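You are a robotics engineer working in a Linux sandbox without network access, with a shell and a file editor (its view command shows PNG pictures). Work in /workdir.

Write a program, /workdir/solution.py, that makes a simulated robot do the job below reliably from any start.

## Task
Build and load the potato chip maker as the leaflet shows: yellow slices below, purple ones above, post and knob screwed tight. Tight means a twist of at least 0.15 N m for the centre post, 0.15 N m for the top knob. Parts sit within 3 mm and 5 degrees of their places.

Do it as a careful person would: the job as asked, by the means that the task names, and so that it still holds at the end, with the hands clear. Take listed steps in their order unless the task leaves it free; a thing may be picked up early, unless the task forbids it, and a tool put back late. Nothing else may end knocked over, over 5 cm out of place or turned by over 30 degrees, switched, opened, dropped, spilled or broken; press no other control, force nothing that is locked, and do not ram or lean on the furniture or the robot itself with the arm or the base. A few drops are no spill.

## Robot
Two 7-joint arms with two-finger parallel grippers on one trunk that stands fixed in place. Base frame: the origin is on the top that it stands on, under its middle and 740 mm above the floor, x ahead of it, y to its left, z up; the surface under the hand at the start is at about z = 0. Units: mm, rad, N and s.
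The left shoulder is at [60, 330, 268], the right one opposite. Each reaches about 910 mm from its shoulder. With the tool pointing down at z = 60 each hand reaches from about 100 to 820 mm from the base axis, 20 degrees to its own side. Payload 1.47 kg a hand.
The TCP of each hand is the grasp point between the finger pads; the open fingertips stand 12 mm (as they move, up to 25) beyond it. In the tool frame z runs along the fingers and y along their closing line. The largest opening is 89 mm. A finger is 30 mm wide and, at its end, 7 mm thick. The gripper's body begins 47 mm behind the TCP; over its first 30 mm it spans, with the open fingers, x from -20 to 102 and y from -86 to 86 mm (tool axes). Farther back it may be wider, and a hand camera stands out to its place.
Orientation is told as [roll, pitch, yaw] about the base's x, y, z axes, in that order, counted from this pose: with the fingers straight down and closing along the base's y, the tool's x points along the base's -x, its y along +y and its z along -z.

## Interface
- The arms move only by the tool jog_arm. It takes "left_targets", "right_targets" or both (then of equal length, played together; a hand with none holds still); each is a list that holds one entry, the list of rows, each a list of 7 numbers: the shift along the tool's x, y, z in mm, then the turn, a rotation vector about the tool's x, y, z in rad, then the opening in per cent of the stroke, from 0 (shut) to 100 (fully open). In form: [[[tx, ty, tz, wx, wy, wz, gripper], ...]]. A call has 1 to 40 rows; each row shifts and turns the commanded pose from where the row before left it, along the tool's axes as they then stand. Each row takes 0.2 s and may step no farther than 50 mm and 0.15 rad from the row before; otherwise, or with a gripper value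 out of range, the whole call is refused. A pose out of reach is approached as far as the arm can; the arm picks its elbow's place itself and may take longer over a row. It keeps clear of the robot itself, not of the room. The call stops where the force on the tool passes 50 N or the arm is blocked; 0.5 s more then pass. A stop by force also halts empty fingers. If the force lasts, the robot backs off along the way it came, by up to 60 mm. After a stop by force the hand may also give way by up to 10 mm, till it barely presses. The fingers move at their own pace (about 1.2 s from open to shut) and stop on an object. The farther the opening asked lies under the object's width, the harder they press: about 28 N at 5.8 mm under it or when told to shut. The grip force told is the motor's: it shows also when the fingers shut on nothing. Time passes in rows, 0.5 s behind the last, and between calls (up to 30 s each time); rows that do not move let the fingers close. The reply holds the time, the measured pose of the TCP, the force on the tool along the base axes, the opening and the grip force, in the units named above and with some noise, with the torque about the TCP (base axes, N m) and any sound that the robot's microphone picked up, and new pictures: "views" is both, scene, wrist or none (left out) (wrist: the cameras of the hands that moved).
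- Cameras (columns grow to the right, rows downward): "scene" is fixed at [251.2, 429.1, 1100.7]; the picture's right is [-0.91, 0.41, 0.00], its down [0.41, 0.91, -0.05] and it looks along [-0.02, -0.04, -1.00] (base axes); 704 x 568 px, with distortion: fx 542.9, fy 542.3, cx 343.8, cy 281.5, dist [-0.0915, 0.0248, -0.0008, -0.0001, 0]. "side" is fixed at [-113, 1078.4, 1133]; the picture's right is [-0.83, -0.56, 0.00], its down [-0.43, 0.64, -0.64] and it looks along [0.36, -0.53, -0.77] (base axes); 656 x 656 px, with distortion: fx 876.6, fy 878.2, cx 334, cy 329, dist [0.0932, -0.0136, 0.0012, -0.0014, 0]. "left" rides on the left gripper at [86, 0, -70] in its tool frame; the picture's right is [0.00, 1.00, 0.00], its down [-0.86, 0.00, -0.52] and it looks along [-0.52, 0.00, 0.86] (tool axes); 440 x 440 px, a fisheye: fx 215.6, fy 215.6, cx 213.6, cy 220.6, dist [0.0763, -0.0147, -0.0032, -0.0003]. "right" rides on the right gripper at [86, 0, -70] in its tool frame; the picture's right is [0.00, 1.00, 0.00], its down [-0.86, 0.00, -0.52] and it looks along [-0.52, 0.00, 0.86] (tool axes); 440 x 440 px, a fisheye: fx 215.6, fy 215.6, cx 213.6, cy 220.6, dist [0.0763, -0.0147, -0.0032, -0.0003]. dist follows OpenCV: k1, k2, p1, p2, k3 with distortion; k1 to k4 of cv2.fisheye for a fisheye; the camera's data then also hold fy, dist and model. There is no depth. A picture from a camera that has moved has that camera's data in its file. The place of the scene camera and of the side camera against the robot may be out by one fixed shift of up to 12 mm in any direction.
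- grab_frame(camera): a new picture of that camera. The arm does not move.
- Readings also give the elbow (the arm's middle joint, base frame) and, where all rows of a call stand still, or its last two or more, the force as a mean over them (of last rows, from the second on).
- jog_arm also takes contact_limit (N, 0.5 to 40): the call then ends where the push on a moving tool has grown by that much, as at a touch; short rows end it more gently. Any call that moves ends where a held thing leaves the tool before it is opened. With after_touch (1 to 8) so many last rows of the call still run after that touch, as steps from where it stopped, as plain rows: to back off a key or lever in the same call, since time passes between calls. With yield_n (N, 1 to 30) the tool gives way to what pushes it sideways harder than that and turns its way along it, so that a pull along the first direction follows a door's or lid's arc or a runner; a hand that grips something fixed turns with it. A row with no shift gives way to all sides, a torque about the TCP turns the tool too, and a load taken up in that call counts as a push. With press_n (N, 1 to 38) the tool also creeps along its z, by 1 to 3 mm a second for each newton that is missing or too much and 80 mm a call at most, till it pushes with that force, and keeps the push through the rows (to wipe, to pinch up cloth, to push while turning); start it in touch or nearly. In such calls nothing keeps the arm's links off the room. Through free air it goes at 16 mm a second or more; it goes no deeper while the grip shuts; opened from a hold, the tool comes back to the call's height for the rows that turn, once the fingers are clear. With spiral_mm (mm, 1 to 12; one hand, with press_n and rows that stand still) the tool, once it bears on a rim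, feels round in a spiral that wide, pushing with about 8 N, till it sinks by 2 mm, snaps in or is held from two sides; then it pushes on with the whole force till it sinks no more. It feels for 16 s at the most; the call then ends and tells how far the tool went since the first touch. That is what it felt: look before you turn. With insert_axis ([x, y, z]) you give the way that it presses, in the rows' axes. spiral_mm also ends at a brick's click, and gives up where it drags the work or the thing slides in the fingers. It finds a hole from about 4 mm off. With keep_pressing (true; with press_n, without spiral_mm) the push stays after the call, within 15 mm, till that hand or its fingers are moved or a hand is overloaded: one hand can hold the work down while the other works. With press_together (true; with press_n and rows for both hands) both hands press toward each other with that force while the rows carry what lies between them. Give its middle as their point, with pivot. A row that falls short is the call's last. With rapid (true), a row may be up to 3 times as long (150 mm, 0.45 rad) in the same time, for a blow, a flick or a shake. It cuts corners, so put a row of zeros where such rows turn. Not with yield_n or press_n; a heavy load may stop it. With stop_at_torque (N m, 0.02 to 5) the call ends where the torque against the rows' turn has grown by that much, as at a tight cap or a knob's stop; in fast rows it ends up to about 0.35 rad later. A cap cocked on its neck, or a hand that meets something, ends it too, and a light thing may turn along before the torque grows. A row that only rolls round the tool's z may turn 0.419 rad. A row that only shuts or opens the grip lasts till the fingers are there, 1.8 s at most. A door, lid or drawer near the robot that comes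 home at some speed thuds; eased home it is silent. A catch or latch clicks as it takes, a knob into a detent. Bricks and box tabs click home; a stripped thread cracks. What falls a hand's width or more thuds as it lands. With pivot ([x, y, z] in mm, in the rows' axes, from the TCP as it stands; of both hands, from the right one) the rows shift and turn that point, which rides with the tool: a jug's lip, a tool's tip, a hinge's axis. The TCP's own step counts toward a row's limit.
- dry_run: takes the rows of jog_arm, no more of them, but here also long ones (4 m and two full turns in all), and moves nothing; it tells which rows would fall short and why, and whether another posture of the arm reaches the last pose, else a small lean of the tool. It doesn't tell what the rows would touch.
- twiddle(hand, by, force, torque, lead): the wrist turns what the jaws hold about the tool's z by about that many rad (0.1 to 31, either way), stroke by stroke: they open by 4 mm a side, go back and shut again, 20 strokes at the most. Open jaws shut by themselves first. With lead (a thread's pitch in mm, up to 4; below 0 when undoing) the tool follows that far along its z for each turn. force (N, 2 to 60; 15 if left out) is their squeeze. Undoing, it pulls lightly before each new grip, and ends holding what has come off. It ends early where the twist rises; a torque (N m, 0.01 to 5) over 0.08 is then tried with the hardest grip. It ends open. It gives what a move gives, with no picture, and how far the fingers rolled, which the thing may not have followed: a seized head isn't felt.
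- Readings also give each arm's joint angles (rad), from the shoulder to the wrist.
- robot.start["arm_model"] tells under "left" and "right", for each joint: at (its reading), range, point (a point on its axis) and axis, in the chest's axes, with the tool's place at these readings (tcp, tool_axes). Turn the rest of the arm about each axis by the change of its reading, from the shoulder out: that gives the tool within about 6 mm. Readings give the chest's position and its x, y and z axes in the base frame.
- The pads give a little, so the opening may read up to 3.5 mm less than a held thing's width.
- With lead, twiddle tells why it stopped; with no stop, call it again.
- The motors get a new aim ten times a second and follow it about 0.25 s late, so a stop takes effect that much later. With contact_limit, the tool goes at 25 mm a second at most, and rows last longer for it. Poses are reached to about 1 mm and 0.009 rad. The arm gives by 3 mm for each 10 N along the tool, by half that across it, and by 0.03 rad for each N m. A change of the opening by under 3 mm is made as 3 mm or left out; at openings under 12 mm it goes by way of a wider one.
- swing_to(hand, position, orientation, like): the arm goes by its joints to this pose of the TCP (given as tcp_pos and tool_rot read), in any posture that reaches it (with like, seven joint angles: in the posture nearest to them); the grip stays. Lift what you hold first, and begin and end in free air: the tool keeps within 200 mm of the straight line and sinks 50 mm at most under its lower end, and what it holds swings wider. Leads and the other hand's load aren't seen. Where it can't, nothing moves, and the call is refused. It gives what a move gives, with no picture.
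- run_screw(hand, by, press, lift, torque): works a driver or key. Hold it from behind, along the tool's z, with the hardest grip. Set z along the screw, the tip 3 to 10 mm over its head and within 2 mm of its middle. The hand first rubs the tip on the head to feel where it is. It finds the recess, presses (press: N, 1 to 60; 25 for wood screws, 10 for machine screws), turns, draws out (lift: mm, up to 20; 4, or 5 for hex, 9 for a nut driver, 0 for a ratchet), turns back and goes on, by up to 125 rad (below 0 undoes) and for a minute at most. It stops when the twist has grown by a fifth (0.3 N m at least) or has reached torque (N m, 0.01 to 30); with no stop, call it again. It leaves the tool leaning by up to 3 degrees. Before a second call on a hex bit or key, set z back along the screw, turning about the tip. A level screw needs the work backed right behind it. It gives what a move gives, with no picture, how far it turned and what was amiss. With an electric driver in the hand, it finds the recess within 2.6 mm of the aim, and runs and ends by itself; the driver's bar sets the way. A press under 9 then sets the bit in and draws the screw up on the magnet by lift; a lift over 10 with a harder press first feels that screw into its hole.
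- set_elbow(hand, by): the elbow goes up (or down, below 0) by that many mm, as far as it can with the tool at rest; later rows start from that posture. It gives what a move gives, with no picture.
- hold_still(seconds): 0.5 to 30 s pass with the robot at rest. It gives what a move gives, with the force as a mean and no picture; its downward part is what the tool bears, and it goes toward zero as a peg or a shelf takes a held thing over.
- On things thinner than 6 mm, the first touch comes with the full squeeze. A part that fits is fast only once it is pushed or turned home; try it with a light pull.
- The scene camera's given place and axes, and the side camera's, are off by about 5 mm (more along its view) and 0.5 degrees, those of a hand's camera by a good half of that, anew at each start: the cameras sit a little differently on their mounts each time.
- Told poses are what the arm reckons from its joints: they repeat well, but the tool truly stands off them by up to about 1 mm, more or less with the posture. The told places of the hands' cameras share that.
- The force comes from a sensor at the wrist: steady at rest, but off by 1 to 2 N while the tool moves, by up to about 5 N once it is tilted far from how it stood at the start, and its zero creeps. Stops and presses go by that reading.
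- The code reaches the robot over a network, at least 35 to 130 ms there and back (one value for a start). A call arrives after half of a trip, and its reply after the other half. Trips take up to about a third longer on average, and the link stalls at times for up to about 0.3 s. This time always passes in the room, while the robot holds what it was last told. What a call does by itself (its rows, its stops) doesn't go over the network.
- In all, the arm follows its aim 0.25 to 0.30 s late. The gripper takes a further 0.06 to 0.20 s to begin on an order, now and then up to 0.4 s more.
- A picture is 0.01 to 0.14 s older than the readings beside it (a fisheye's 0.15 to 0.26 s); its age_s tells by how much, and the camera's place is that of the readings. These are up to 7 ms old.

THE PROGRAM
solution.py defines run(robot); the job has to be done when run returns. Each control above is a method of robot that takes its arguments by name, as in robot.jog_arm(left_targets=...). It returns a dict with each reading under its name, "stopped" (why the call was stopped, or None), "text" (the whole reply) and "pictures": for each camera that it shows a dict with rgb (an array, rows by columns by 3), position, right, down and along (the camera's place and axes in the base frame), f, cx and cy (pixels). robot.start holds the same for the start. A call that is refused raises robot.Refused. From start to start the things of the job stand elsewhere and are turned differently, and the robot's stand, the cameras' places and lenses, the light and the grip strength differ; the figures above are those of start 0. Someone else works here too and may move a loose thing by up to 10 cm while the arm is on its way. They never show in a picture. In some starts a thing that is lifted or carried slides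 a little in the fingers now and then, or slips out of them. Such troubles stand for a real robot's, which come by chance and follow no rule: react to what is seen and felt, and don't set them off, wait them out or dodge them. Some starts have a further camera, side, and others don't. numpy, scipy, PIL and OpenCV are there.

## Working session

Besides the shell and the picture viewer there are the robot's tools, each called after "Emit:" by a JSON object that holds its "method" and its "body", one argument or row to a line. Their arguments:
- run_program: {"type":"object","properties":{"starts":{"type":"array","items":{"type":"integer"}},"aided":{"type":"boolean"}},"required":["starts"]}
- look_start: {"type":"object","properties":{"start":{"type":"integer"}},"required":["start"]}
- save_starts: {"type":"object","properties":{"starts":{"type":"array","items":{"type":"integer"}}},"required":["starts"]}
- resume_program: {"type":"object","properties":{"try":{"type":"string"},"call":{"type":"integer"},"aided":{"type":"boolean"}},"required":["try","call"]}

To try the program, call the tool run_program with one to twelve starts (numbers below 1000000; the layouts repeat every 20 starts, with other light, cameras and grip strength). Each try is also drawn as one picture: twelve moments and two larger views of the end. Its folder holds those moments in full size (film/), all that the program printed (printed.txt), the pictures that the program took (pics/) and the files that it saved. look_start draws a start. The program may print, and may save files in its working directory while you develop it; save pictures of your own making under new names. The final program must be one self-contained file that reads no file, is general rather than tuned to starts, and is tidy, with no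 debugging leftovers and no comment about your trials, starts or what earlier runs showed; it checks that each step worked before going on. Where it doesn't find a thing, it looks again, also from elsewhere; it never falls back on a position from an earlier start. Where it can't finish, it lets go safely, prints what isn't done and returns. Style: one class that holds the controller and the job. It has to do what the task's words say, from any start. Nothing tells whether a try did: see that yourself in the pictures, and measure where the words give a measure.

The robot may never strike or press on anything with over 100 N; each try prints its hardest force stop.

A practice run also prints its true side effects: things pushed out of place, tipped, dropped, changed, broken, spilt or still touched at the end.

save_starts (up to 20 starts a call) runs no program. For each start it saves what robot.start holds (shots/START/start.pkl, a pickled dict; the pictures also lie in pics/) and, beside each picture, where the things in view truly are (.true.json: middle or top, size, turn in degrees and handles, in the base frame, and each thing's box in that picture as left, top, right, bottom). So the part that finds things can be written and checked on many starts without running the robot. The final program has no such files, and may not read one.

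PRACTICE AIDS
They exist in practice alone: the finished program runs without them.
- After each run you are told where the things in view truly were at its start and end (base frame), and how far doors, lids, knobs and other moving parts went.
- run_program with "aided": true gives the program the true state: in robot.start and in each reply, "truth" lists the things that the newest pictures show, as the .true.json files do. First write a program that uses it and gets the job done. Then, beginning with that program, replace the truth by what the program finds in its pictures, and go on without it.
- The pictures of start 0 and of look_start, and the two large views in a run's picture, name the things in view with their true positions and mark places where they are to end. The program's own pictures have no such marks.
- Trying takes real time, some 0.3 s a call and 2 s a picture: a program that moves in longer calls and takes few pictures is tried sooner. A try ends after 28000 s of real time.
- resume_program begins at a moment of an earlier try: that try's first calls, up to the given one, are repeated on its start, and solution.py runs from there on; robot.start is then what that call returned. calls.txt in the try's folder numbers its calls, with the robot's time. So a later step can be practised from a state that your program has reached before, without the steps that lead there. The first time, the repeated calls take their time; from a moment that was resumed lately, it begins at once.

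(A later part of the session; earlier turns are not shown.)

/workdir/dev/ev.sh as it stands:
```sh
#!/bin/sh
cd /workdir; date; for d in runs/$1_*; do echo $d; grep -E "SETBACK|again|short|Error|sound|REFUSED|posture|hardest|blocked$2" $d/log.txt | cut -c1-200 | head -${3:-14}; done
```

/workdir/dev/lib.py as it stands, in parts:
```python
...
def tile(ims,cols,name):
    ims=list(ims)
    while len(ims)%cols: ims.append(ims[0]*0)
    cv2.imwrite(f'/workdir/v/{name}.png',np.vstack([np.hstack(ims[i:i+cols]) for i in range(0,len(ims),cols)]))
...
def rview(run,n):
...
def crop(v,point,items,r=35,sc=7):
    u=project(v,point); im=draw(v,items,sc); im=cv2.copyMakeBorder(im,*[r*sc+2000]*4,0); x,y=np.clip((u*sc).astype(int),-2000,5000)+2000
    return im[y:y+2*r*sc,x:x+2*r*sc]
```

Emit:
{"method": "run_program", "body": {
  "starts": [61,62,63,64,65,66],
  "aided": true
}}

```text
start 61: the program ran to its end; ended at 693 s after 440 calls; force stops 0; side effects: none; picture: runs/027_start61/film.png
truly, at the start (base frame, mm): drip dish middle [347.0, 353.0, 21.0], turned 86.0 degrees; slotted ring middle [247.0, -131.0, 13.0], turned -84.0 degrees; yellow potato slice middle [212.0, 646.0, 28.0], turned -104.0 degrees; yellow potato slice middle [255.0, 636.0, 28.0], turned -104.0 degrees; yellow potato slice middle [298.0, 625.0, 28.0], turned -104.0 degrees; yellow potato slice middle [340.0, 614.0, 28.0], turned -104.0 degrees; yellow potato slice middle [383.0, 603.0, 28.0], turned -104.0 degrees; yellow potato slice middle [426.0, 593.0, 28.0], turned -104.0 degrees; slotted ring middle [387.0, -26.0, 13.0], turned -84.0 degrees; purple potato slice middle [232.0, 724.0, 28.0], turned -104.0 degrees; purple potato slice middle [275.0, 713.0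, 28.0], turned -104.0 degrees; purple potato slice middle [317.0, 703.0, 28.0], turned -104.0 degrees; purple potato slice middle [360.0, 692.0, 28.0], turned -104.0 degrees; purple potato slice middle [403.0, 681.0, 28.0], turned -104.0 degrees; purple potato slice middle [445.0, 670.0, 28.0], turned -104.0 degrees; centre post middle [415.0, -154.0, 49.0], turned 96.0 degrees
truly, at the end (base frame, mm): drip dish middle [347.0, 353.0, 21.0], turned 86.0 degrees; slotted ring middle [247.0, -131.0, 13.0], turned -84.0 degrees; yellow potato slice middle [390.0, 381.0, 35.0], turned -146.0 degrees; yellow potato slice middle [394.0, 331.0, 35.0], turned 154.0 degrees; yellow potato slice middle [344.0, 403.0, 35.0], turned -86.0 degrees; yellow potato slice middle [351.0, 303.0, 35.0], turned 95.0 degrees; yellow potato slice middle [303.0, 375.0, 35.0], turned 154.0 degrees; yellow potato slice middle [306.0, 326.0, 35.0], turned -146.0 degrees; slotted ring middle [348.0, 353.0, 19.0], turned -26.0 degrees; purple potato slice middle [232.0, 724.0, 28.0], turned -104.0 degrees; purple potato slice middle [275.0, 713.0, 28.0], turned -104.0 degrees; purple potato slice middle [317.0, 703.0, 28.0], turned -104.0 degrees; purple potato slice middle [360.0, 692.0, 28.0], turned -104.0 degrees; purple potato slice middle [403.0, 681.0, 28.0], turned -104.0 degrees; purple potato slice middle [445.0, 670.0, 28.0], turned -104.0 degrees; centre post middle [415.0, -154.0, 49.0], turned 96.0 degrees

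start 62: the program ran to its end; ended at 832 s after 535 calls; force stops 0; side effects: ch slice04 broken; picture: runs/027_start62/film.png
truly, at the start (base frame, mm): drip dish middle [326.0, -33.0, 21.0], turned -166.0 degrees; slotted ring middle [243.0, -446.0, 13.0], turned -79.0 degrees; yellow potato slice middle [217.0, 248.0, 28.0], turned -85.0 degrees; yellow potato slice middle [261.0, 252.0, 28.0], turned -85.0 degrees; yellow potato slice middle [305.0, 256.0, 28.0], turned -85.0 degrees; yellow potato slice middle [349.0, 259.0, 28.0], turned -85.0 degrees; yellow potato slice middle [393.0, 263.0, 28.0], turned -85.0 degrees; yellow potato slice middle [437.0, 267.0, 28.0], turned -85.0 degrees; slotted ring middle [373.0, -329.0, 13.0], turned -79.0 degrees; purple potato slice middle [211.0, 328.0, 28.0], turned -85.0 degrees; purple potato slice middle [254.0, 332.0, 28.0], turned -85.0 degrees; purple potato slice middle [298.0, 335.0, 28.0], turned -85.0 degrees; purple potato slice middle [342.0, 339.0, 28.0], turned -85.0 degrees; purple potato slice middle [386.0, 343.0, 28.0], turned -85.0 degrees; purple potato slice middle [430.0, 346.0, 28.0], turned -85.0 degrees; centre post middle [412.0, -453.0, 49.0], turned 101.0 degrees
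truly, at the end (base frame, mm): drip dish middle [325.0, -34.0, 21.0], turned -166.0 degrees; slotted ring middle [324.0, -33.0, 19.0], turned 38.0 degrees; yellow potato slice middle [317.0, 16.0, 35.0], turned -82.0 degrees; yellow potato slice middle [332.0, -84.0, 35.0], turned -82.0 degrees; yellow potato slice middle [370.0, -51.0, 35.0], turned -22.0 degrees; yellow potato slice middle [284.0, -64.0, 35.0], turned 38.0 degrees; yellow potato slice middle [364.0, -2.0, 32.0], turned 38.0 degrees; yellow potato slice middle [280.0, -14.0, 35.0], turned -23.0 degrees; slotted ring middle [373.0, -329.0, 13.0], turned -79.0 degrees; purple potato slice middle [209.0, 329.0, 28.0], turned -85.0 degrees; purple potato slice middle [253.0, 332.0, 28.0], turned -85.0 degrees; purple potato slice middle [297.0, 336.0, 28.0], turned -85.0 degrees; purple potato slice middle [341.0, 339.0, 28.0], turned -85.0 degrees; purple potato slice middle [385.0, 343.0, 28.0], turned -85.0 degrees; purple potato slice middle [428.0, 346.0, 28.0], turned -85.0 degrees; centre post middle [412.0, -453.0, 49.0], turned 101.0 degrees

start 63: the program ran to its end; ended at 809 s after 548 calls; force stops 0; side effects: none; picture: runs/027_start63/film.png
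truly, at the start (base frame, mm): drip dish middle [284.0, 331.0, 21.0], turned -132.0 degrees; slotted ring middle [181.0, -161.0, 13.0], turned -89.0 degrees; yellow potato slice middle [178.0, 624.0, 28.0], turned -96.0 degrees; yellow potato slice middle [222.0, 619.0, 28.0], turned -96.0 degrees; yellow potato slice middle [265.0, 615.0, 28.0], turned -96.0 degrees; yellow potato slice middle [309.0, 610.0, 28.0], turned -96.0 degrees; yellow potato slice middle [353.0, 606.0, 28.0], turned -96.0 degrees; yellow potato slice middle [397.0, 601.0, 28.0], turned -96.0 degrees; slotted ring middle [329.0, -68.0, 13.0], turned -89.0 degrees; purple potato slice middle [186.0, 704.0, 28.0], turned -96.0 degrees; purple potato slice middle [230.0, 699.0, 28.0], turned -96.0 degrees; purple potato slice middle [274.0, 694.0, 28.0], turned -96.0 degrees; purple potato slice middle [317.0, 690.0, 28.0], turned -96.0 degrees; purple potato slice middle [361.0, 685.0, 28.0], turned -96.0 degrees; purple potato slice middle [405.0, 681.0, 28.0], turned -96.0 degrees; centre post middle [346.0, -198.0, 49.0], turned 91.0 degrees
truly, at the end (base frame, mm): drip dish middle [284.0, 331.0, 21.0], turned -132.0 degrees; slotted ring middle [285.0, 331.0, 19.0], turned -41.0 degrees; yellow potato slice middle [323.0, 298.0, 35.0], turned 139.0 degrees; yellow potato slice middle [297.0, 380.0, 35.0], turned -100.0 degrees; yellow potato slice middle [277.0, 281.0, 35.0], turned 78.0 degrees; yellow potato slice middle [298.0, 487.0, 22.0], turned -100.0 degrees; yellow potato slice middle [256.0, 391.0, 14.0], turned -120.0 degrees; yellow potato slice middle [247.0, 361.0, 34.0], turned 140.0 degrees; slotted ring middle [329.0, -68.0, 13.0], turned -89.0 degrees; purple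 potato slice middle [186.0, 703.0, 28.0], turned -96.0 degrees; purple potato slice middle [230.0, 699.0, 28.0], turned -96.0 degrees; purple potato slice middle [274.0, 694.0, 28.0], turned -96.0 degrees; purple potato slice middle [317.0, 690.0, 28.0], turned -96.0 degrees; purple potato slice middle [361.0, 685.0, 28.0], turned -96.0 degrees; purple potato slice middle [405.0, 681.0, 28.0], turned -96.0 degrees; centre post middle [346.0, -198.0, 49.0], turned 91.0 degrees
Not done: loading the yellow slices. Last trouble: the fingers met something on their way round the yellow slice.

start 64: the program ran to its end; ended at 1845 s after 975 calls; force stops 2, the hardest at 50 N; side effects: none; picture: runs/027_start64/film.png
truly, at the start (base frame, mm): drip dish middle [342.0, 1.0, 21.0], turned -159.0 degrees; slotted ring middle [269.0, -412.0, 13.0], turned -92.0 degrees; yellow potato slice middle [224.0, 361.0, 28.0], turned -108.0 degrees; yellow potato slice middle [266.0, 348.0, 28.0], turned -108.0 degrees; yellow potato slice middle [308.0, 334.0, 28.0], turned -108.0 degrees; yellow potato slice middle [350.0, 321.0, 28.0], turned -108.0 degrees; yellow potato slice middle [391.0, 307.0, 28.0], turned -108.0 degrees; yellow potato slice middle [433.0, 294.0, 28.0], turned -108.0 degrees; slotted ring middle [422.0, -327.0, 13.0], turned -92.0 degrees; purple potato slice middle [248.0, 437.0, 28.0], turned -108.0 degrees; purple potato slice middle [290.0, 424.0, 28.0], turned -108.0 degrees; purple potato slice middle [332.0, 410.0, 28.0], turned -108.0 degrees; purple potato slice middle [374.0, 397.0, 28.0], turned -108.0 degrees; purple potato slice middle [416.0, 384.0, 28.0], turned -108.0 degrees; purple potato slice middle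 [458.0, 370.0, 28.0], turned -108.0 degrees; centre post middle [432.0, -458.0, 49.0], turned 88.0 degrees
truly, at the end (base frame, mm): drip dish middle [342.0, 1.0, 21.0], turned -159.0 degrees; slotted ring middle [269.0, -412.0, 13.0], turned -92.0 degrees; yellow potato slice middle [333.0, 52.0, 35.0], turned 101.0 degrees; yellow potato slice middle [352.0, -45.0, 35.0], turned 101.0 degrees; yellow potato slice middle [391.0, -14.0, 35.0], turned 161.0 degrees; yellow potato slice middle [304.0, -31.0, 35.0], turned 41.0 degrees; yellow potato slice middle [386.0, 160.0, 1.0], turned 50.0 degrees; yellow potato slice middle [296.0, 18.0, 35.0], turned 160.0 degrees; slotted ring middle [342.0, 2.0, 19.0], turned -19.0 degrees; purple potato slice middle [246.0, 438.0, 28.0], turned -108.0 degrees; purple potato slice middle [288.0, 425.0, 28.0], turned -108.0 degrees; purple potato slice middle [330.0, 411.0, 28.0], turned -108.0 degrees; purple potato slice middle [372.0, 398.0, 28.0], turned -108.0 degrees; purple potato slice middle [414.0, 384.0, 28.0], turned -108.0 degrees; purple potato slice middle [456.0, 370.0, 28.0], turned -108.0 degrees; centre post middle [432.0, -458.0, 49.0], turned 88.0 degrees
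Not done: loading the yellow slices. Last trouble: the yellow slice slipped out of the fingers.

start 65: the program ran to its end; ended at 917 s after 603 calls; force stops 0; side effects: none; picture: runs/027_start65/film.png
truly, at the start (base frame, mm): drip dish middle [281.0, 147.0, 21.0], turned 54.0 degrees; slotted ring middle [234.0, -209.0, 13.0], turned -93.0 degrees; yellow potato slice middle [173.0, 512.0, 28.0], turned -98.0 degrees; yellow potato slice middle [217.0, 506.0, 28.0], turned -98.0 degrees; yellow potato slice middle [261.0, 500.0, 28.0], turned -98.0 degrees; yellow potato slice middle [304.0, 494.0, 28.0], turned -98.0 degrees; yellow potato slice middle [348.0, 488.0, 28.0], turned -98.0 degrees; yellow potato slice middle [391.0, 482.0, 28.0], turned -98.0 degrees; slotted ring middle [390.0, -128.0, 13.0], turned -93.0 degrees; purple potato slice middle [184.0, 591.0, 28.0], turned -98.0 degrees; purple potato slice middle [228.0, 585.0, 28.0], turned -98.0 degrees; purple potato slice middle [271.0, 579.0, 28.0], turned -98.0 degrees; purple potato slice middle [315.0, 573.0, 28.0], turned -98.0 degrees; purple potato slice middle [359.0, 567.0, 28.0], turned -98.0 degrees; purple potato slice middle [402.0, 561.0, 28.0], turned -98.0 degrees; centre post middle [397.0, -259.0, 49.0], turned 87.0 degrees
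truly, at the end (base frame, mm): drip dish middle [281.0, 147.0, 21.0], turned 54.0 degrees; slotted ring middle [234.0, -209.0, 13.0], turned -93.0 degrees; yellow potato slice middle [300.0, 101.0, 35.0], turned 111.0 degrees; yellow potato slice middle [332.0, 140.0, 35.0], turned 171.0 degrees; yellow potato slice middle [249.0, 107.0, 35.0], turned 51.0 degrees; yellow potato slice middle [313.0, 186.0, 35.0], turned -129.0 degrees; yellow potato slice middle [248.0, 248.0, 13.0], turned -154.0 degrees; yellow potato slice middle [264.0, 193.0, 35.0], turned 111.0 degrees; slotted ring middle [282.0, 147.0, 19.0], turned -69.0 degrees; purple potato slice middle [184.0, 591.0, 28.0], turned -98.0 degrees; purple potato slice middle [228.0, 585.0, 28.0], turned -98.0 degrees; purple potato slice middle [271.0, 579.0, 28.0], turned -98.0 degrees; purple potato slice middle [315.0, 573.0, 28.0], turned -98.0 degrees; purple potato slice middle [359.0, 567.0, 28.0], turned -98.0 degrees; purple potato slice middle [402.0, 561.0, 28.0], turned -98.0 degrees; centre post middle [397.0, -259.0, 49.0], turned 87.0 degrees
Not done: loading the yellow slices. Last trouble: the fingers met something on their way round the yellow slice.

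start 66: the program ran to its end; ended at 456 s after 306 calls; force stops 0; side effects: none; picture: runs/027_start66/film.png
truly, at the start (base frame, mm): drip dish middle [289.0, -122.0, 21.0], turned 165.0 degrees; slotted ring middle [158.0, -586.0, 13.0], turned -104.0 degrees; yellow potato slice middle [190.0, 77.0, 28.0], turned -92.0 degrees; yellow potato slice middle [234.0, 75.0, 28.0], turned -92.0 degrees; yellow potato slice middle [278.0, 74.0, 28.0], turned -92.0 degrees; yellow potato slice middle [322.0, 73.0, 28.0], turned -92.0 degrees; yellow potato slice middle [366.0, 72.0, 28.0], turned -92.0 degrees; yellow potato slice middle [410.0, 71.0, 28.0], turned -92.0 degrees; slotted ring middle [325.0, -535.0, 13.0], turned -104.0 degrees; purple potato slice middle [192.0, 157.0, 28.0], turned -92.0 degrees; purple potato slice middle [236.0, 155.0, 28.0], turned -92.0 degrees; purple potato slice middle [280.0, 154.0, 28.0], turned -92.0 degrees; purple potato slice middle [324.0, 153.0, 28.0], turned -92.0 degrees; purple potato slice middle [368.0, 152.0, 28.0], turned -92.0 degrees; purple potato slice middle [412.0, 151.0, 28.0], turned -92.0 degrees; centre post middle [308.0, -665.0, 49.0], turned 76.0 degrees
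truly, at the end (base frame, mm): drip dish middle [289.0, -122.0, 21.0], turned 165.0 degrees; slotted ring middle [289.0, -123.0, 19.0], turned 27.0 degrees; yellow potato slice middle [286.0, -172.0, 35.0], turned -92.0 degrees; yellow potato slice middle [330.0, -149.0, 35.0], turned -32.0 degrees; yellow potato slice middle [244.0, -146.0, 35.0], turned 28.0 degrees; yellow potato slice middle [332.0, -100.0, 35.0], turned 27.0 degrees; yellow potato slice middle [245.0, -78.0, 23.0], turned -83.0 degrees; yellow potato slice middle [291.0, -73.0, 35.0], turned -92.0 degrees; slotted ring middle [325.0, -535.0, 13.0], turned -104.0 degrees; purple potato slice middle [192.0, 157.0, 28.0], turned -92.0 degrees; purple potato slice middle [236.0, 155.0, 28.0], turned -92.0 degrees; purple potato slice middle [280.0, 154.0, 28.0], turned -92.0 degrees; purple potato slice middle [324.0, 153.0, 28.0], turned -92.0 degrees; purple potato slice middle [368.0, 152.0, 28.0], turned -92.0 degrees; purple potato slice middle [412.0, 151.0, 28.0], turned -92.0 degrees; centre post middle [308.0, -665.0, 49.0], turned 76.0 degrees
```

```bash
cd /workdir/dev && ./ev.sh 027 "|stray|pick|pinch|meet|DROP|in hand yel" 45 | sed 's/stopped (left hand)//'
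```

```text
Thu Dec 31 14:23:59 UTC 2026
runs/027_start61
[43 64.3] DROP yellow 0.42 [375.02 479.56 200.  ]
[45 68.7] SETBACK the yellow slice slipped out of the fingers
[57 87.3] stray yellow [367.4 461.1   0. ] [(array([372.9, 472.3,  25.9]), 93, 1.0, np.float64(0.68))]
[57 87.3] stray truth [372.0, 474.0, 22.0] 7 -119.0 [-3.0, 47.0]
[60 92.0] pick left 3.0 0.3 [-0.03  0.35 -0.36] 0.53 yaw -2.06 slant 0.06
[84 124.0] DROP yellow 0.75 [322.19 430.81 200.  ]
[86 129.3] SETBACK the yellow slice slipped out of the fingers
[98 146.3] stray yellow [314.4 412.6   0. ] [(array([321. , 426.3,  33.8]), 90, 1.0, np.float64(0.81))]
[98 146.3] stray truth [322.0, 426.0, 32.0] 8 -149.0 [7.0, 57.0]
[101 152.1] pick left 3.0 0.3 [-0.04  0.07 -0.37] 0.78 yaw -2.63 slant 0.0
[123 183.7] DROP yellow 0.5 [345.67 457.21 200.  ]
[125 188.5] SETBACK the yellow slice slipped out of the fingers
[137 205.4] stray yellow [345.1 436.    0. ] [(array([349. , 459. ,  15.7]), 41, 1.0, np.float64(0.81))]
[137 205.4] stray truth [348.0, 459.0, 14.0] 55 -166.0 [-2.0, 29.0]
[140 212.9] pick left 44.0 4.4 [0.18 0.13 0.21] 0.68 yaw 1.86 slant 0.28
[146 221.1] pick down 2.56 [-0.07 -0.55  2.45] [-0.2, 0.6, 0.1]
[149 224.4] pinch 42.2 42.3 [1.2, 0.9, 1.2] [-1.0, 2.0, 3.4]
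[153 228.7] pinch 41.7 42.0 [2.3, 1.3, 1.8] [-1.7, 1.6, 3.6]
[157 236.4] in hand yellow [ 0.  0. -0.] [ 0. -0.  0.] 0.67 0.0
[157 236.4] SETBACK the yellow slice slipped out of the fingers
[170 258.5] stray yellow [300.   19.5   0. ] []
[176 270.6] stray yellow [300.    33.67   0.  ] []
[182 283.7] stray yellow [ 300.   -126.33    0.  ] []
[188 296.2] stray yellow [300.   193.67   0.  ] [(array([492.8, 399.7,  45. ]), 99, 0.59, np.float64(0.77))]
[188 296.2] stray truth [346.0, 461.0, 13.0] 58 -169.0 [-1.0, 26.0]
[191 303.4] pick left 3.0 0.3 [ 2.52  4.65 -3.98] 0.58 yaw 1.76 slant 0.15
[195 307.3] SETBACK the fingers met something on their way round the yellow slice
[214 333.2] SETBACK the yellow slice slipped out of the fingers
[245 374.0] stray yellow [347.09 354.02   0.  ] [(array([345.9, 461.4,  14.6]), 37, 1.0, np.float64(0.79))]
[245 374.0] stray truth [346.0, 461.0, 13.0] 58 -169.0 [-1.0, 26.0]
[248 382.1] pick left 44.0 4.4 [ 0.31  0.48 -0.37] 0.68 yaw 1.9 slant 0.28
[251 388.0] pick down 3.5 [-0.63 -0.17  1.38] [0.2, 1.0, -0.2]
[254 391.2] pinch 42.2 42.3 [1.0, 1.8, 1.5] [-2.2, 0.9, 3.5]
[258 398.9] in hand yellow [-0.  0.  0.] [ 0. -0.  0.] 0.7 0.0
[258 398.9] SETBACK the yellow slice slipped out of the fingers
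[271 420.6] stray yellow [300.   19.9   0. ] []
[277 433.3] stray yellow [300.    33.61   0.  ] []
[283 445.7] stray yellow [ 300.   -126.39    0.  ] []
[289 458.2] stray yellow [300.   193.61   0.  ] []
[295 470.9] stray yellow [300.   353.61   0.  ] [(array([345.1, 462.3,  13.9]), 35, 1.0, np.float64(0.79))]
[295 470.9] stray truth [344.0, 463.0, 12.0] 60 -170.0 [-1.0, 25.0]
[298 478.8] pick left 44.0 4.4 [ 0.28 -0.13  0.3 ] 0.62 yaw 1.55 slant 0.0
[301 484.8] pick down -0.6 [-0.15 -0.63  5.6 ] [0.2, 0.2, -0.3]
[304 488.1] pinch 42.2 42.9 [1.4, 1.6, 1.6] [0.2, 0.3, 0.1]
[308 496.0] in hand yellow [ 0.4 -0.  -0.3] [ 0.4 -3.8  0. ] 0.68 0.67
runs/027_start62
[48 81.5] stray yellow [325.4  -32.29   0.  ] []
[54 94.4] stray yellow [300.   -32.29   0.  ] []
[60 107.2] stray yellow [ 300.   -192.29    0.  ] []
[66 120.1] stray yellow [300.   127.71   0.  ] [(array([216.6, 249.4,  28.3]), 84, 1.0, np.float64(0.79))]
[66 120.1] stray truth [217.0, 248.0, 28.0] 5 -85.0 [4.0, 52.0]
[69 126.9] pick left 3.0 0.3 [-0.49  0.19 -1.03] 0.74 yaw 1.69 slant 0.21
[77 136.4] DROP yellow 0.42 [261.62 149.07 200.  ]
[79 140.4] SETBACK the yellow slice slipped out of the fingers
[91 157.7] stray yellow [270.5 127.6   0. ] []
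[97 170.7] stray yellow [300.   128.53   0.  ] [(array([260.5, 145.4,  20.1]), 91, 1.0, np.float64(0.83))]
[97 170.7] stray truth [261.0, 144.0, 22.0] 8 -87.0 [-3.0, 47.0]
[100 177.6] pick left 3.0 0.3 [-0.15 -0.02 -0.27] 0.82 yaw 1.63 slant 0.03
[126 210.1] SETBACK the yellow slice slipped out of the fingers
[159 257.7] DROP yellow 0.75 [371.67  63.84 200.  ]
[161 263.1] SETBACK the yellow slice slipped out of the fingers
[173 280.7] stray yellow [372.1  42.2   0. ] [(array([371.9,  62.5,  12.1]), 40, 1.0, np.float64(0.88))]
[173 280.7] stray truth [372.0, 61.0, 14.0] 56 -33.0 [-3.0, 31.0]
[176 287.4] pick left 44.0 8.4 [ 0.27 -0.08  0.78] 0.78 yaw 1.24 slant 0.0
[184 295.9] pick down 10.52 [ 0.03 -0.21 -5.52] [-0.4, 0.2, 0.7]
[184 295.9] SETBACK the fingers met something on their way round the yellow slice
[198 316.0] stray yellow [371.95  62.47   0.  ] [(array([371.9,  63.1,  12. ]), 39, 1.0, np.float64(0.8))]
[198 316.0] stray truth [372.0, 62.0, 14.0] 57 -33.0 [-3.0, 30.0]
[201 322.9] pick left 44.0 8.4 [0.2  0.04 0.7 ] 0.71 yaw 1.27 slant 0.0
[205 328.1] pick down 10.59 [-0.62 -0.48 -5.59] [-0.4, 0.2, 0.9]
[205 328.1] SETBACK the fingers met something on their way round the yellow slice
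[236 377.9] stray yellow [325.47 -31.5    0.  ] [(array([372.2,  64.6,  11.6]), 38, 1.0, np.float64(0.92))]
[236 377.9] stray truth [372.0, 63.0, 13.0] 58 -34.0 [-3.0, 30.0]
[239 384.8] pick left 44.0 7.23 [ 0.29 -0.07 -0.09] 0.78 yaw 1.09 slant 0.13
[246 394.0] pick down 0.33 [-0.03 -0.21  4.73] [0.0, 0.3, 0.0]
[249 397.2] pinch 42.2 42.9 [1.3, 1.0, 1.2] [-0.1, 0.4, 0.5]
[253 401.6] pinch 41.7 42.3 [1.9, 1.9, 1.3] [-0.1, 0.2, 0.5]
[255 404.2] DROP yellow 0.5 [335.08  41.47 200.  ]
[257 408.2] SETBACK the yellow slice slipped out of the fingers
[270 428.3] stray yellow [323.3  35.    0. ] [(array([396.8,  35.2,  17.4]), 70, 1.0, np.float64(0.68))]
[270 428.3] stray truth [396.0, 34.0, 16.0] 91 50.0 [-4.0, 37.0]
[273 435.9] pick left 44.0 6.4 [-0.04 -0.14 -0.17] 0.57 yaw 0.83 slant 0.25
[276 441.3] pick down 4.87 [ 0.57 -0.61  0.28] [0.3, 0.7, 0.4]
[279 444.5] pinch 42.2 42.3 [1.3, 1.1, 1.5] [-0.5, 2.4, 2.9]
[283 449.3] pinch 41.7 42.9 [1.6, 1.2, 1.7] [-0.8, 2.8, 3.9]
[287 456.6] in hand yellow [-0.  0.  0.] [ 0. -0. -0.] 0.84 0.0
[287 456.6] SETBACK the yellow slice slipped out of the fingers
[300 476.2] stray yellow [300.   23.1   0. ] [(array([401.4,  40.2,   8.4]), 53, 1.0, np.float64(0.69))]
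[300 476.2] stray truth [400.0, 38.0, 13.0] 90 48.0 [-3.0, 29.0]
[303 483.8] pick left 44.0 8.87 [0.   0.07 0.28] 0.59 yaw 0.84 slant 0.0
[310 491.4] pick down 14.46 [ 0.54  0.3  -9.46] [0.3, 0.0, 3.1]
runs/027_start63
[42 67.2] DROP yellow 0.42 [332.13 496.88 200.  ]
[44 71.6] SETBACK the yellow slice slipped out of the fingers
[56 91.8] stray yellow [320.9 480.2   0. ] [(array([327.7, 489.8,  21.6]), 91, 1.0, np.float64(0.66))]
[56 91.8] stray truth [328.0, 490.0, 22.0] 8 -129.0 [-3.0, 47.0]
[59 97.8] pick left 3.0 0.3 [-0.1   0.04 -0.15] 0.49 yaw -2.24 slant 0.01
[86 133.2] DROP yellow 0.75 [271.34 381.3  200.  ]
[88 139.0] SETBACK the yellow slice slipped out of the fingers
[100 157.5] stray yellow [262.7 361.1   0. ] [(array([244.8, 383.9,  13.4]), 2, 0.9, np.float64(0.98))]
[100 157.5] stray truth [245.0, 384.0, 14.0] 90 -110.0 [13.0, 16.0]
[103 162.7] pick left 44.0 15.17 [ 0.13 -0.08  0.43] 0.9 yaw -1.94 slant 0.25
[109 169.5] pick down 20.42 [ -3.66  -0.06 -14.99] [-1.0, 0.2, 2.3]
[109 169.5] SETBACK the fingers met something on their way round the yellow slice
[127 197.1] DROP yellow 0.5 [296.01 494.1  200.  ]
[129 201.3] SETBACK the yellow slice slipped out of the fingers
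[141 221.8] stray yellow [294.5 472.6   0. ] [(array([245.9, 383.5,  14. ]), 5, 1.0, np.float64(0.97)), (array([298.4, 487.5,  22. ]), 92, 1.0, np.float64(0.76))]
[141 221.8] stray truth [246.0, 384.0, 14.0] 90 -110.0 [13.0, 16.0]
[144 226.4] pick left 44.0 14.2 [0.04 0.05 0.73] 0.91 yaw -1.6 slant 0.25
[150 233.2] pick down 12.21 [-1.83 -0.   -6.98] [-0.4, -0.2, 0.6]
[150 233.2] SETBACK the fingers met something on their way round the yellow slice
[180 278.2] stray yellow [284.33 331.25   0.  ] [(array([246.2, 384.3,  13.1]), 2, 0.89, np.float64(0.96)), (array([298.1, 487.9,  20.8]), 91, 1.0, np.float64(0.84))]
[180 278.2] stray truth [246.0, 384.0, 14.0] 90 -110.0 [13.0, 16.0]
[183 283.5] pick left 44.0 14.6 [ 0.1  -0.05  0.39] 0.87 yaw -1.91 slant 0.25
[189 290.0] pick down 20.69 [ -3.23  -0.6  -15.35] [-0.1, -0.8, 1.5]
[189 290.0] SETBACK the fingers met something on their way round the yellow slice
[203 312.5] stray yellow [260.   384.27   0.  ] [(array([246.6, 384.7,  13.6]), 6, 0.98, np.float64(0.96)), (array([298.1, 488.1,  19.6]), 88, 1.0, np.float64(0.85))]
[203 312.5] stray truth [246.0, 385.0, 14.0] 90 -111.0 [13.0, 16.0]
[206 317.5] pick left 44.0 12.89 [0.01 0.01 1.17] 0.89 yaw -1.7 slant 0.25
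[216 327.6] pick down 12.43 [-1.91  0.18 -7.18] [0.1, -0.2, 0.4]
[216 327.6] SETBACK the fingers met something on their way round the yellow slice
[230 348.6] stray yellow [260.   384.74   0.  ] [(array([247.8, 385.2,  13.3]), 9, 0.96, np.float64(0.94)), (array([298.1, 488.1,  20.4]), 92, 1.0, np.float64(0.82))]
[230 348.6] stray truth [248.0, 386.0, 14.0] 90 -112.0 [13.0, 16.0]
[233 353.4] pick left 44.0 13.99 [0.12 0.03 0.79] 0.86 yaw -1.58 slant 0.25
[239 359.8] pick down 13.22 [-1.11  0.3  -8.2 ] [-0.2, -0.5, 1.6]
[239 359.8] SETBACK the fingers met something on their way round the yellow slice
[272 408.8] stray yellow [284.37 330.79   0.  ] [(array([248.2, 385.8,  13.4]), 2, 0.83, np.float64(0.93)), (array([298.1, 488.2,  20.4]), 91, 1.0, np.float64(0.84))]
[272 408.8] stray truth [248.0, 386.0, 14.0] 90 -112.0 [13.0, 16.0]
[275 414.6] pick left 44.0 16.57 [-0.03  0.06  0.13] 0.8 yaw -2.8 slant 0.25
[281 420.5] pick down 40.61 [ -9.21  -0.6  -34.4 ] [0.5, -0.4, 3.7]
[281 420.5] SETBACK the fingers met something on their way round the yellow slice
[295 442.1] stray yellow [260.   385.81   0.  ] [(array([247.9, 385.6,  13.4]), 7, 0.95, np.float64(0.96)), (array([298. , 487.7,  20.4]), 88, 1.0, np.float64(0.89))]
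[295 442.1] stray truth [248.0, 386.0, 14.0] 90 -112.0 [13.0, 16.0]
[298 446.8] pick left 44.0 18.26 [0.43 0.16 1.47] 0.87 yaw -1.5 slant 0.25
[301 450.2] pick down 35.15 [ -7.13   0.3  -29.3 ] [-0.1, -0.3, 2.4]
[301 450.2] SETBACK the fingers met something on their way round the yellow slice
[337 499.4] stray yellow [284.02 331.59   0.  ] [(array([247.8, 385.8,  12.8]), 1, 0.81, np.float64(0.95))]
runs/027_start64
[47 82.1] stray yellow [342.46   2.25   0.  ] [(array([494.4,  91.5,  40.3]), 91, 1.0, np.float64(0.63))]
[47 82.1] stray truth [433.0, 294.0, 28.0] 5 -108.0 [4.0, 52.0]
[50 88.9] pick left 3.0 0.3 [-0.68 -0.47  1.28] 0.55 yaw 1.79 slant 0.01
[52 91.4] SETBACK the fingers met something on their way round the yellow slice
[66 113.3] stray yellow [400.    91.47   0.  ] []
[72 126.5] stray yellow [300.  162.6   0. ] [(array([223. , 362.6,  28.1]), 97, 1.0, np.float64(0.83))]
[72 126.5] stray truth [224.0, 361.0, 28.0] 5 -108.0 [4.0, 52.0]
[75 131.5] pick left 3.0 0.3 [-0.35  0.37 -0.68] 0.66 yaw -1.84 slant 0.21
[99 166.7] DROP yellow 0.42 [373.17 178.14 200.  ]
[101 171.2] SETBACK the yellow slice slipped out of the fingers
[113 189.9] stray yellow [362.1 159.7   0. ] []
[119 203.4] stray yellow [300.  162.6   0. ] []
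[125 216.3] stray yellow [300.    2.6   0. ] [(array([369.6, 171.8,  21.7]), 87, 1.0, np.float64(0.82)), (array([494.7,  91.2,  40. ]), 86, 0.77, np.float64(0.66))]
[125 216.3] stray truth [370.0, 172.0, 22.0] 7 -135.0 [-3.0, 47.0]
[128 222.3] pick left 3.0 0.3 [ 0.03  0.71 -0.86] 0.68 yaw -2.33 slant 0.06
[151 253.9] DROP yellow 0.75 [381.6  102.28 200.  ]
[153 259.4] SETBACK the yellow slice slipped out of the fingers
[165 278.9] stray yellow [381.7  80.1   0. ] [(array([384.3, 160.9,   0.3]), 8, 1.0, np.float64(0.66))]
[165 278.9] stray truth [386.0, 160.0, 1.0] 90 49.0 [0.0, 3.0]
[168 284.0] pick left 44.0 4.4 [ 0.14  0.18 -0.57] 0.43 yaw 2.95 slant 0.0
[174 292.1] pick down 4.4 [0.08 0.05 0.6 ] [-0.2, -0.3, 0.0]
[177 295.4] pinch 42.2 42.8 [2.1, 2.6, 2.4] [-0.9, 1.0, 5.2]
[178 296.6] SETBACK stopped in row 3 (left hand): the held thing left the tool; the commanded pose is now the measured one
[182 302.8] in hand yellow [-0.  0.  0.] [-0. -0. -0.] 0.73 0.0
[182 302.8] SETBACK the yellow slice slipped out of the fingers
[211 348.3] stray yellow [342.58   2.91   0.  ] []
[217 361.3] stray yellow [300.     2.91   0.  ] []
[223 374.2] stray yellow [ 300.   -157.09    0.  ] []
[229 387.3] stray yellow [300.   162.91   0.  ] []
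[238 402.7] stray yellow [ 300.   -317.09    0.  ] []
[247 423.9] stray yellow [300.   322.91   0.  ] []
[256 439.4] stray yellow [ 300.   -477.09    0.  ] []
[265 461.0] stray yellow [300.   482.91   0.  ] []
[265 461.0] SETBACK the yellow slice is nowhere to be seen
[277 480.7] stray yellow [341.58   2.68   0.  ] []
[283 493.8] stray yellow [300.     2.68   0.  ] []
[289 506.6] stray yellow [ 300.   -157.32    0.  ] []
[295 520.2] stray yellow [300.   162.68   0.  ] []
[304 535.6] stray yellow [ 300.   -317.32    0.  ] []
[313 556.7] stray yellow [300.   322.68   0.  ] []
[322 571.9] stray yellow [ 300.   -477.32    0.  ] []
[331 593.5] stray yellow [300.   482.68   0.  ] []
[331 593.5] SETBACK the yellow slice is nowhere to be seen
[343 612.7] stray yellow [342.02   2.45   0.  ] []
[349 626.2] stray yellow [300.     2.45   0.  ] []
runs/027_start65
[42 64.3] DROP yellow 0.42 [337.27 359.91 200.  ]
[44 68.7] SETBACK the yellow slice slipped out of the fingers
[56 87.0] stray yellow [327.2 340.6   0. ] [(array([336.5, 351.2,  22.4]), 92, 1.0, np.float64(0.72))]
[56 87.0] stray truth [336.0, 352.0, 22.0] 8 -137.0 [-3.0, 47.0]
[59 92.7] pick left 3.0 0.3 [-0.06  0.31 -0.58] 0.57 yaw -2.41 slant 0.03
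[84 127.1] DROP yellow 0.75 [261.1  236.34 200.  ]
[86 133.4] SETBACK the yellow slice slipped out of the fingers
[98 152.1] stray yellow [260.  216.3   0. ] [(array([250.5, 246.9,  13.2]), 41, 1.0, np.float64(0.89))]
[98 152.1] stray truth [251.0, 246.0, 14.0] 126 -154.0 [-2.0, 30.0]
[101 159.0] pick left 44.0 8.4 [0.25 0.09 0.16] 0.67 yaw 2.04 slant 0.13
[109 168.2] pick down 6.91 [ 0.04  0.6  -1.85] [0.5, -0.5, 0.3]
[112 171.6] pinch 42.2 42.4 [1.9, 2.0, 2.3] [-1.7, 0.4, 6.0]
[116 178.0] in hand yellow [ 0. -0. -0.] [-0.  0.  0.] 0.88 0.0
[116 178.0] SETBACK the yellow slice slipped out of the fingers
[129 199.0] stray yellow [300.1  24.5   0. ] []
[135 212.6] stray yellow [300.   -12.81   0.  ] []
[141 225.3] stray yellow [300.   147.19   0.  ] [(array([247.1, 249.3,  10.8]), 38, 1.0, np.float64(0.88))]
[141 225.3] stray truth [249.0, 247.0, 13.0] 124 -154.0 [-2.0, 28.0]
[144 231.8] pick left 44.0 8.4 [-0.02  0.02  0.12] 0.65 yaw 2.11 slant 0.13
[151 239.6] pick down 9.57 [ 0.53  0.4  -4.55] [0.7, -0.2, 0.7]
[151 239.6] SETBACK the fingers met something on their way round the yellow slice
[187 290.7] stray yellow [281.25 147.45   0.  ] [(array([247.1, 248.8,  10.8]), 38, 1.0, np.float64(0.9))]
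[187 290.7] stray truth [249.0, 247.0, 13.0] 124 -154.0 [-2.0, 28.0]
[190 297.2] pick left 44.0 8.4 [-0.03 -0.14  0.73] 0.69 yaw 2.15 slant 0.13
[193 301.9] pick down 8.72 [ 0.1   0.25 -3.72] [0.5, -0.5, 0.6]
[193 301.9] SETBACK the fingers met something on their way round the yellow slice
[207 322.4] stray yellow [260.   248.83   0.  ] [(array([248.6, 248.1,  12. ]), 39, 1.0, np.float64(0.78))]
[207 322.4] stray truth [249.0, 247.0, 13.0] 124 -154.0 [-2.0, 28.0]
[210 329.0] pick left 44.0 8.4 [0.14 0.04 0.35] 0.67 yaw 2.02 slant 0.13
[215 335.6] pick down 8.15 [-0.24  0.62 -3.09] [0.2, 0.0, 0.5]
[215 335.6] SETBACK the fingers met something on their way round the yellow slice
[229 357.3] stray yellow [260.   248.11   0.  ] [(array([248.7, 248.2,  11.3]), 39, 1.0, np.float64(0.83))]
[229 357.3] stray truth [248.0, 248.0, 13.0] 124 -154.0 [-2.0, 28.0]
[232 363.6] pick left 44.0 7.86 [0.02 0.04 0.48] 0.64 yaw 1.98 slant 0.13
[236 369.1] pick down 8.34 [ 0.05  0.33 -3.32] [0.2, -0.5, 0.3]
[236 369.1] SETBACK the fingers met something on their way round the yellow slice
[272 419.1] stray yellow [282.5  146.89   0.  ] [(array([247.1, 249.3,  10.6]), 38, 1.0, np.float64(0.91))]
[272 419.1] stray truth [248.0, 248.0, 13.0] 123 -154.0 [-2.0, 28.0]
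[275 425.8] pick left 44.0 8.4 [-0.17 -0.06  0.21] 0.68 yaw 2.14 slant 0.13
[282 433.7] pick down 9.49 [ 0.02 -0.24 -4.56] [0.0, -0.5, 0.4]
[282 433.7] SETBACK the fingers met something on their way round the yellow slice
[296 454.3] stray yellow [260.   249.31   0.  ] [(array([248.7, 248.5,  10.8]), 38, 1.0, np.float64(0.8))]
[296 454.3] stray truth [248.0, 248.0, 13.0] 123 -154.0 [-2.0, 28.0]
[299 461.0] pick left 44.0 8.4 [0.03 0.02 0.69] 0.66 yaw 1.98 slant 0.13
[302 465.6] pick down 8.86 [ 0.13  0.01 -3.89] [0.5, -0.5, 0.2]
runs/027_start66
[52 84.9] DROP yellow 0.42 [359.4  10.4 200. ]
[54 88.8] SETBACK the yellow slice slipped out of the fingers
[66 108.5] stray yellow [347.6  -4.8   0. ] [(array([353.9,   9.1,  20.5]), 91, 1.0, np.float64(0.63))]
[66 108.5] stray truth [354.0, 9.0, 22.0] 16 -94.0 [-5.0, 49.0]
[69 115.2] pick left 3.0 0.3 [-0.12  0.05 -0.18] 0.6 yaw 1.51 slant 0.02
[93 148.2] DROP yellow 0.75 [276.19 -54.19 200.  ]
[95 152.9] SETBACK the yellow slice slipped out of the fingers
[107 169.4] stray yellow [264.9 -72.3   0. ] []
[113 182.6] stray yellow [ 300.   -122.41    0.  ] [(array([269.5, -51.9,  33.1]), 90, 0.91, np.float64(0.74))]
[113 182.6] stray truth [270.0, -52.0, 35.0] 20 -71.0 [7.0, 63.0]
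[116 188.8] pick left 3.0 4.3 [0.11 0.05 0.04] 0.73 yaw 1.91 slant 0.17
[121 194.2] SETBACK the fingers met something on their way round the yellow slice
[133 211.9] stray yellow [269.54 -51.9    0.  ] [(array([269.4, -52.5,  33.5]), 88, 0.95, np.float64(0.68))]
[133 211.9] stray truth [270.0, -52.0, 35.0] 20 -71.0 [7.0, 63.0]
[136 217.8] pick left 3.0 3.76 [-0.06  0.11 -0.13] 0.65 yaw 1.91 slant 0.18
[138 220.8] SETBACK the fingers met something on their way round the yellow slice
[173 271.3] stray yellow [ 288.84 -122.86    0.  ] [(array([269.4, -51.8,  33.1]), 90, 0.94, np.float64(0.65))]
[173 271.3] stray truth [270.0, -52.0, 35.0] 20 -71.0 [7.0, 63.0]
[176 277.9] pick left 3.0 3.76 [ 0.13  0.11 -0.13] 0.64 yaw 1.89 slant 0.17
[181 285.1] DROP yellow 0.5 [257.28 -71.95 200.  ]
[183 288.3] SETBACK the yellow slice slipped out of the fingers
```

```bash
cd /workdir/dev && grep -h -A0 tints ../runs/027_start6[24]/log.txt | sed -n '1p;20p' | cut -c1-250; echo; grep -E "SETBACK|stray|pick|pinch|meet|in hand yel|leans|slice down|right" ../runs/027_start66/log.txt | awk -F'[[ ]' '$2>180' | cut -c1-170; echo;  grep -E "SETBACK|stray t|pick|pinch|meet|in hand yel|width" ../runs/027_start62/log.txt | awk -F'[[ ]' '$2>309' | cut -c1-170; echo; grep -B2 -E "passed its" ../runs/027_start64/log.txt | cut -c1-170 | head; echo; grep -h -B3 "left the tool" ../runs/0{10,11,12,18,19}_*/log.txt | grep -E "left the tool|width" | cut -c1-70
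```

```text
[42 71.0] tints [[0.108, 0.023], [0.138, 0.004], [0.152, -0.05], [0.159, -0.07], [0.142, -0.031], [0.029, -0.006], [-0.0, 0.03], [-0.018, 0.054], [-0.084, 0.078], [-0.1, 0.091], [-0.045, 0.092], [-0.012, 0.06]]
--

[183 288.3] SETBACK the yellow slice slipped out of the fingers
[186 291.8] leans [0.092, None, None, None, -0.017, -0.083]
[205 319.3] slice down 1 0.3 slid [-0.84 -0.03  0.  ] [ 0.1  0.2 -0.3] [0.2, -0.1, 0.2]
[221 344.6] slice down 3 0.0 slid [-0.41 -0.01 -0.  ] [ 0.3 -0.  -0. ] [0.0, 0.0, 0.5]
[241 371.1] slice down 2 0.1 slid [-0.21 -0.01 -0.  ] [ 0.1 -0.  -0.1] [0.0, 0.2, 1.5]
[247 378.5] leans [0.083, 0.013, 0.013, 0.004, -0.017, -0.096]
[247 378.5] righting 0 0
[257 391.7] righting 0 5
[273 412.0] leans [0.083, 0.013, 0.009, 0.0, -0.022, -0.004]
[273 412.0] righting 0 0
[287 430.2] leans [0.083, 0.009, 0.009, 0.004, -0.013, -0.004]
[287 430.2] righting 0 0
[303 450.0] leans [0.083, 0.017, 0.004, 0.0, -0.022, -0.004]
[306 455.7] STEP park right

[310 491.4] pick down 14.46 [ 0.54  0.3  -9.46] [0.3, 0.0, 3.1]
[310 491.4] SETBACK the fingers met something on their way round the yellow slice
[325 512.4] width 2.4 20.7 [-0.1, 0.1, 0.3]
[341 537.4] stray truth [400.0, 39.0, 13.0] 90 48.0 [-3.0, 29.0]
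[344 544.5] pick left 44.0 8.4 [ 0.05 -0.08  0.06] 0.54 yaw 0.84 slant 0.0
[351 552.0] pick down 14.13 [-0.2   0.34 -9.13] [-0.7, -0.6, 1.8]
[351 552.0] SETBACK the fingers met something on their way round the yellow slice
[365 573.0] stray truth [401.0, 39.0, 13.0] 90 48.0 [-3.0, 28.0]
[368 580.0] pick left 44.0 8.4 [ 0.03 -0.02  0.07] 0.54 yaw 0.87 slant 0.0
[375 587.5] pick down 14.63 [ 0.45  0.29 -9.63] [0.3, -0.8, 2.1]
[375 587.5] SETBACK the fingers met something on their way round the yellow slice
[389 608.1] stray truth [401.0, 40.0, 12.0] 90 48.0 [-3.0, 27.0]
[392 615.6] pick left 44.0 8.4 [ 0.07  0.01 -0.06] 0.52 yaw 0.85 slant 0.0
[398 622.3] pick down 15.68 [  0.02   0.24 -10.68] [-0.5, 0.5, 1.1]
[398 622.3] SETBACK the fingers met something on their way round the yellow slice
[412 641.9] width 2.4 20.3 [-0.8, -0.4, 0.5]
[431 668.2] stray truth [402.0, 40.0, 12.0] 90 48.0 [-3.0, 27.0]
[434 675.6] pick left 44.0 4.4 [ 0.18 -0.59 -0.07] 0.6 yaw 0.85 slant 0.25
[442 684.1] pick down 10.85 [ 1.83 -0.53 -5.57] [0.0, 1.0, 0.8]
[442 684.1] SETBACK the fingers met something on their way round the yellow slice
[470 728.8] stray truth [402.0, 40.0, 12.0] 90 48.0 [-3.0, 27.0]
[473 736.6] pick left 44.0 4.4 [ 0.   -0.22 -0.2 ] 0.59 yaw 0.83 slant 0.25
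[479 745.2] pick down 0.1 [-0.85 -0.26  4.84] [0.2, 0.6, 0.3]
[482 748.6] pinch 42.2 42.9 [1.7, 2.2, 1.9] [2.0, 2.3, 1.1]
[482 748.6] width 42.9 1.9 [2.0, 2.3, 1.1]
[486 756.9] in hand yellow [-0.1  0.   0.1] [ 0.4 -6.9 -0. ] 0.67 1.0
[495 770.0] meet -1.1 [-0.65  0.29  0.49] [0.536, -0.688, 0.012, 2.737, 1.339, 0.904, 1.307] [0.367, -0.726, 0.159, 2.691, 1.227, 0.984, -0.119] 
[496 771.9] width 2.4 20.5 [-0.8, 1.0, 0.9]

[438 796.8] stray yellow [ 300.   -157.15    0.  ] [(array([497.6,  88.2,  45.2]), 74, 0.67, np.float64(0.69))]
[438 796.8] stray truth [385.0, 160.0, 1.0] 90 50.0 [0.0, 3.0]
[440 802.6]   jog_arm {'stopped': 'stopped in row 2 (left hand): the force on the tool passed its limit at 50 N (the readings are from after the stop); the commanded pose
[440 802.6] SETBACK stopped in row 2 (left hand): the force on the tool passed its limit at 50 N (the readings are from after the stop); the commanded pose is now the mea
--
[939 1784.8] stray yellow [ 300.   -157.13    0.  ] [(array([514.9,  91.5,  45.9]), 75, 0.67, np.float64(0.72))]
[939 1784.8] stray truth [385.0, 160.0, 1.0] 90 50.0 [0.0, 3.0]
[941 1790.9]   jog_arm {'stopped': 'stopped in row 2 (left hand): the force on the tool passed its limit at 50 N (the readings are from after the stop); the commanded pos
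[941 1790.9] SETBACK stopped in row 2 (left hand): the force on the tool passed its limit at 50 N (the readings are from after the stop); the commanded pose is now the me

[385 595.2] width 2.3 21.2 [0.3, 0.2, 0.2]
[386 596.7]   jog_arm {'stopped': 'stopped in row 3 (left hand): the h
[17 34.2] width 28.8 28.1 [0.1, 0.3, 0.6]
[19 36.1]   jog_arm {'stopped': 'stopped in row 1 (right hand): the he
[39 69.2] width 2.4 23.7 [0.1, -0.1, -0.1]
[40 70.5]   jog_arm {'stopped': 'stopped in row 2 (left hand): the hel
[318 537.1] width 2.4 24.2 [0.2, -0.3, 0.2]
[321 541.9]   swing_to {'stopped': 'stopped (left hand): the held thin
[110 155.4] width 2.5 24.9 [0.3, -0.2, 0.5]
[111 156.6]   jog_arm {'stopped': 'stopped in row 3 (left hand): the h
[112 165.1] width 2.5 24.6 [0.0, 0.1, 0.0]
[113 166.4]   jog_arm {'stopped': 'stopped in row 3 (left hand): the h
[170 247.4] width 2.5 24.9 [0.2, 0.2, -0.1]
[171 248.8]   jog_arm {'stopped': 'stopped in row 3 (left hand): the h
[131 193.4] width 2.4 17.1 [-0.1, 0.6, -0.4]
[132 194.7]   jog_arm {'stopped': 'stopped in row 3 (left hand): the h
[486 752.0] width 2.5 24.6 [-0.1, 0.0, -0.2]
[489 756.2]   swing_to {'stopped': 'stopped (left hand): the held thin
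[509 790.2] width 40.1 14.8 [-0.7, 0.1, 1.0]
[510 791.0]   jog_arm {'stopped': 'stopped in row 2 (left hand): the h
[554 865.3]   jog_arm {'stopped': 'stopped in row 2 (left hand): the h
[921 1546.3]   jog_arm {'stopped': 'stopped in row 2 (left hand): the 
[927 1554.8] width 37.6 12.0 [-0.3, 0.4, -0.4]
[928 1555.5]   jog_arm {'stopped': 'stopped in row 1 (left hand): the 
[456 775.8]   jog_arm {'stopped': 'stopped in row 2 (left hand): the h
```

```bash
cd /workdir/dev && python3 - <<'E'
from lib import *
ims=[]
for run,n,p in [('027_start64',m,(386,160,1.5)) for m in (161,163,168,227)]+[('027_start64',m,(494,91,40)) for m in (43,45)]+[('027_start62',m,(261,144,22)) for m in (87,89)]:
    v=rview(run,n); p=np.array(p,float); col=[crop(v,p,[],40,3)]
    r,g,b=np.moveaxis(v.rgb.copy(),2,0); tot=r+g+b+30
    for t in (v.tints['yellow'],(2*g-r-b)/tot):
        v.rgb=np.dstack([np.clip(t*900+30,0,255)]*3); col.append(crop(v,p,[],40,3))
    ims.append(np.vstack(col))
tile(ims,8,'a')
E
```

```text
(no output)
```

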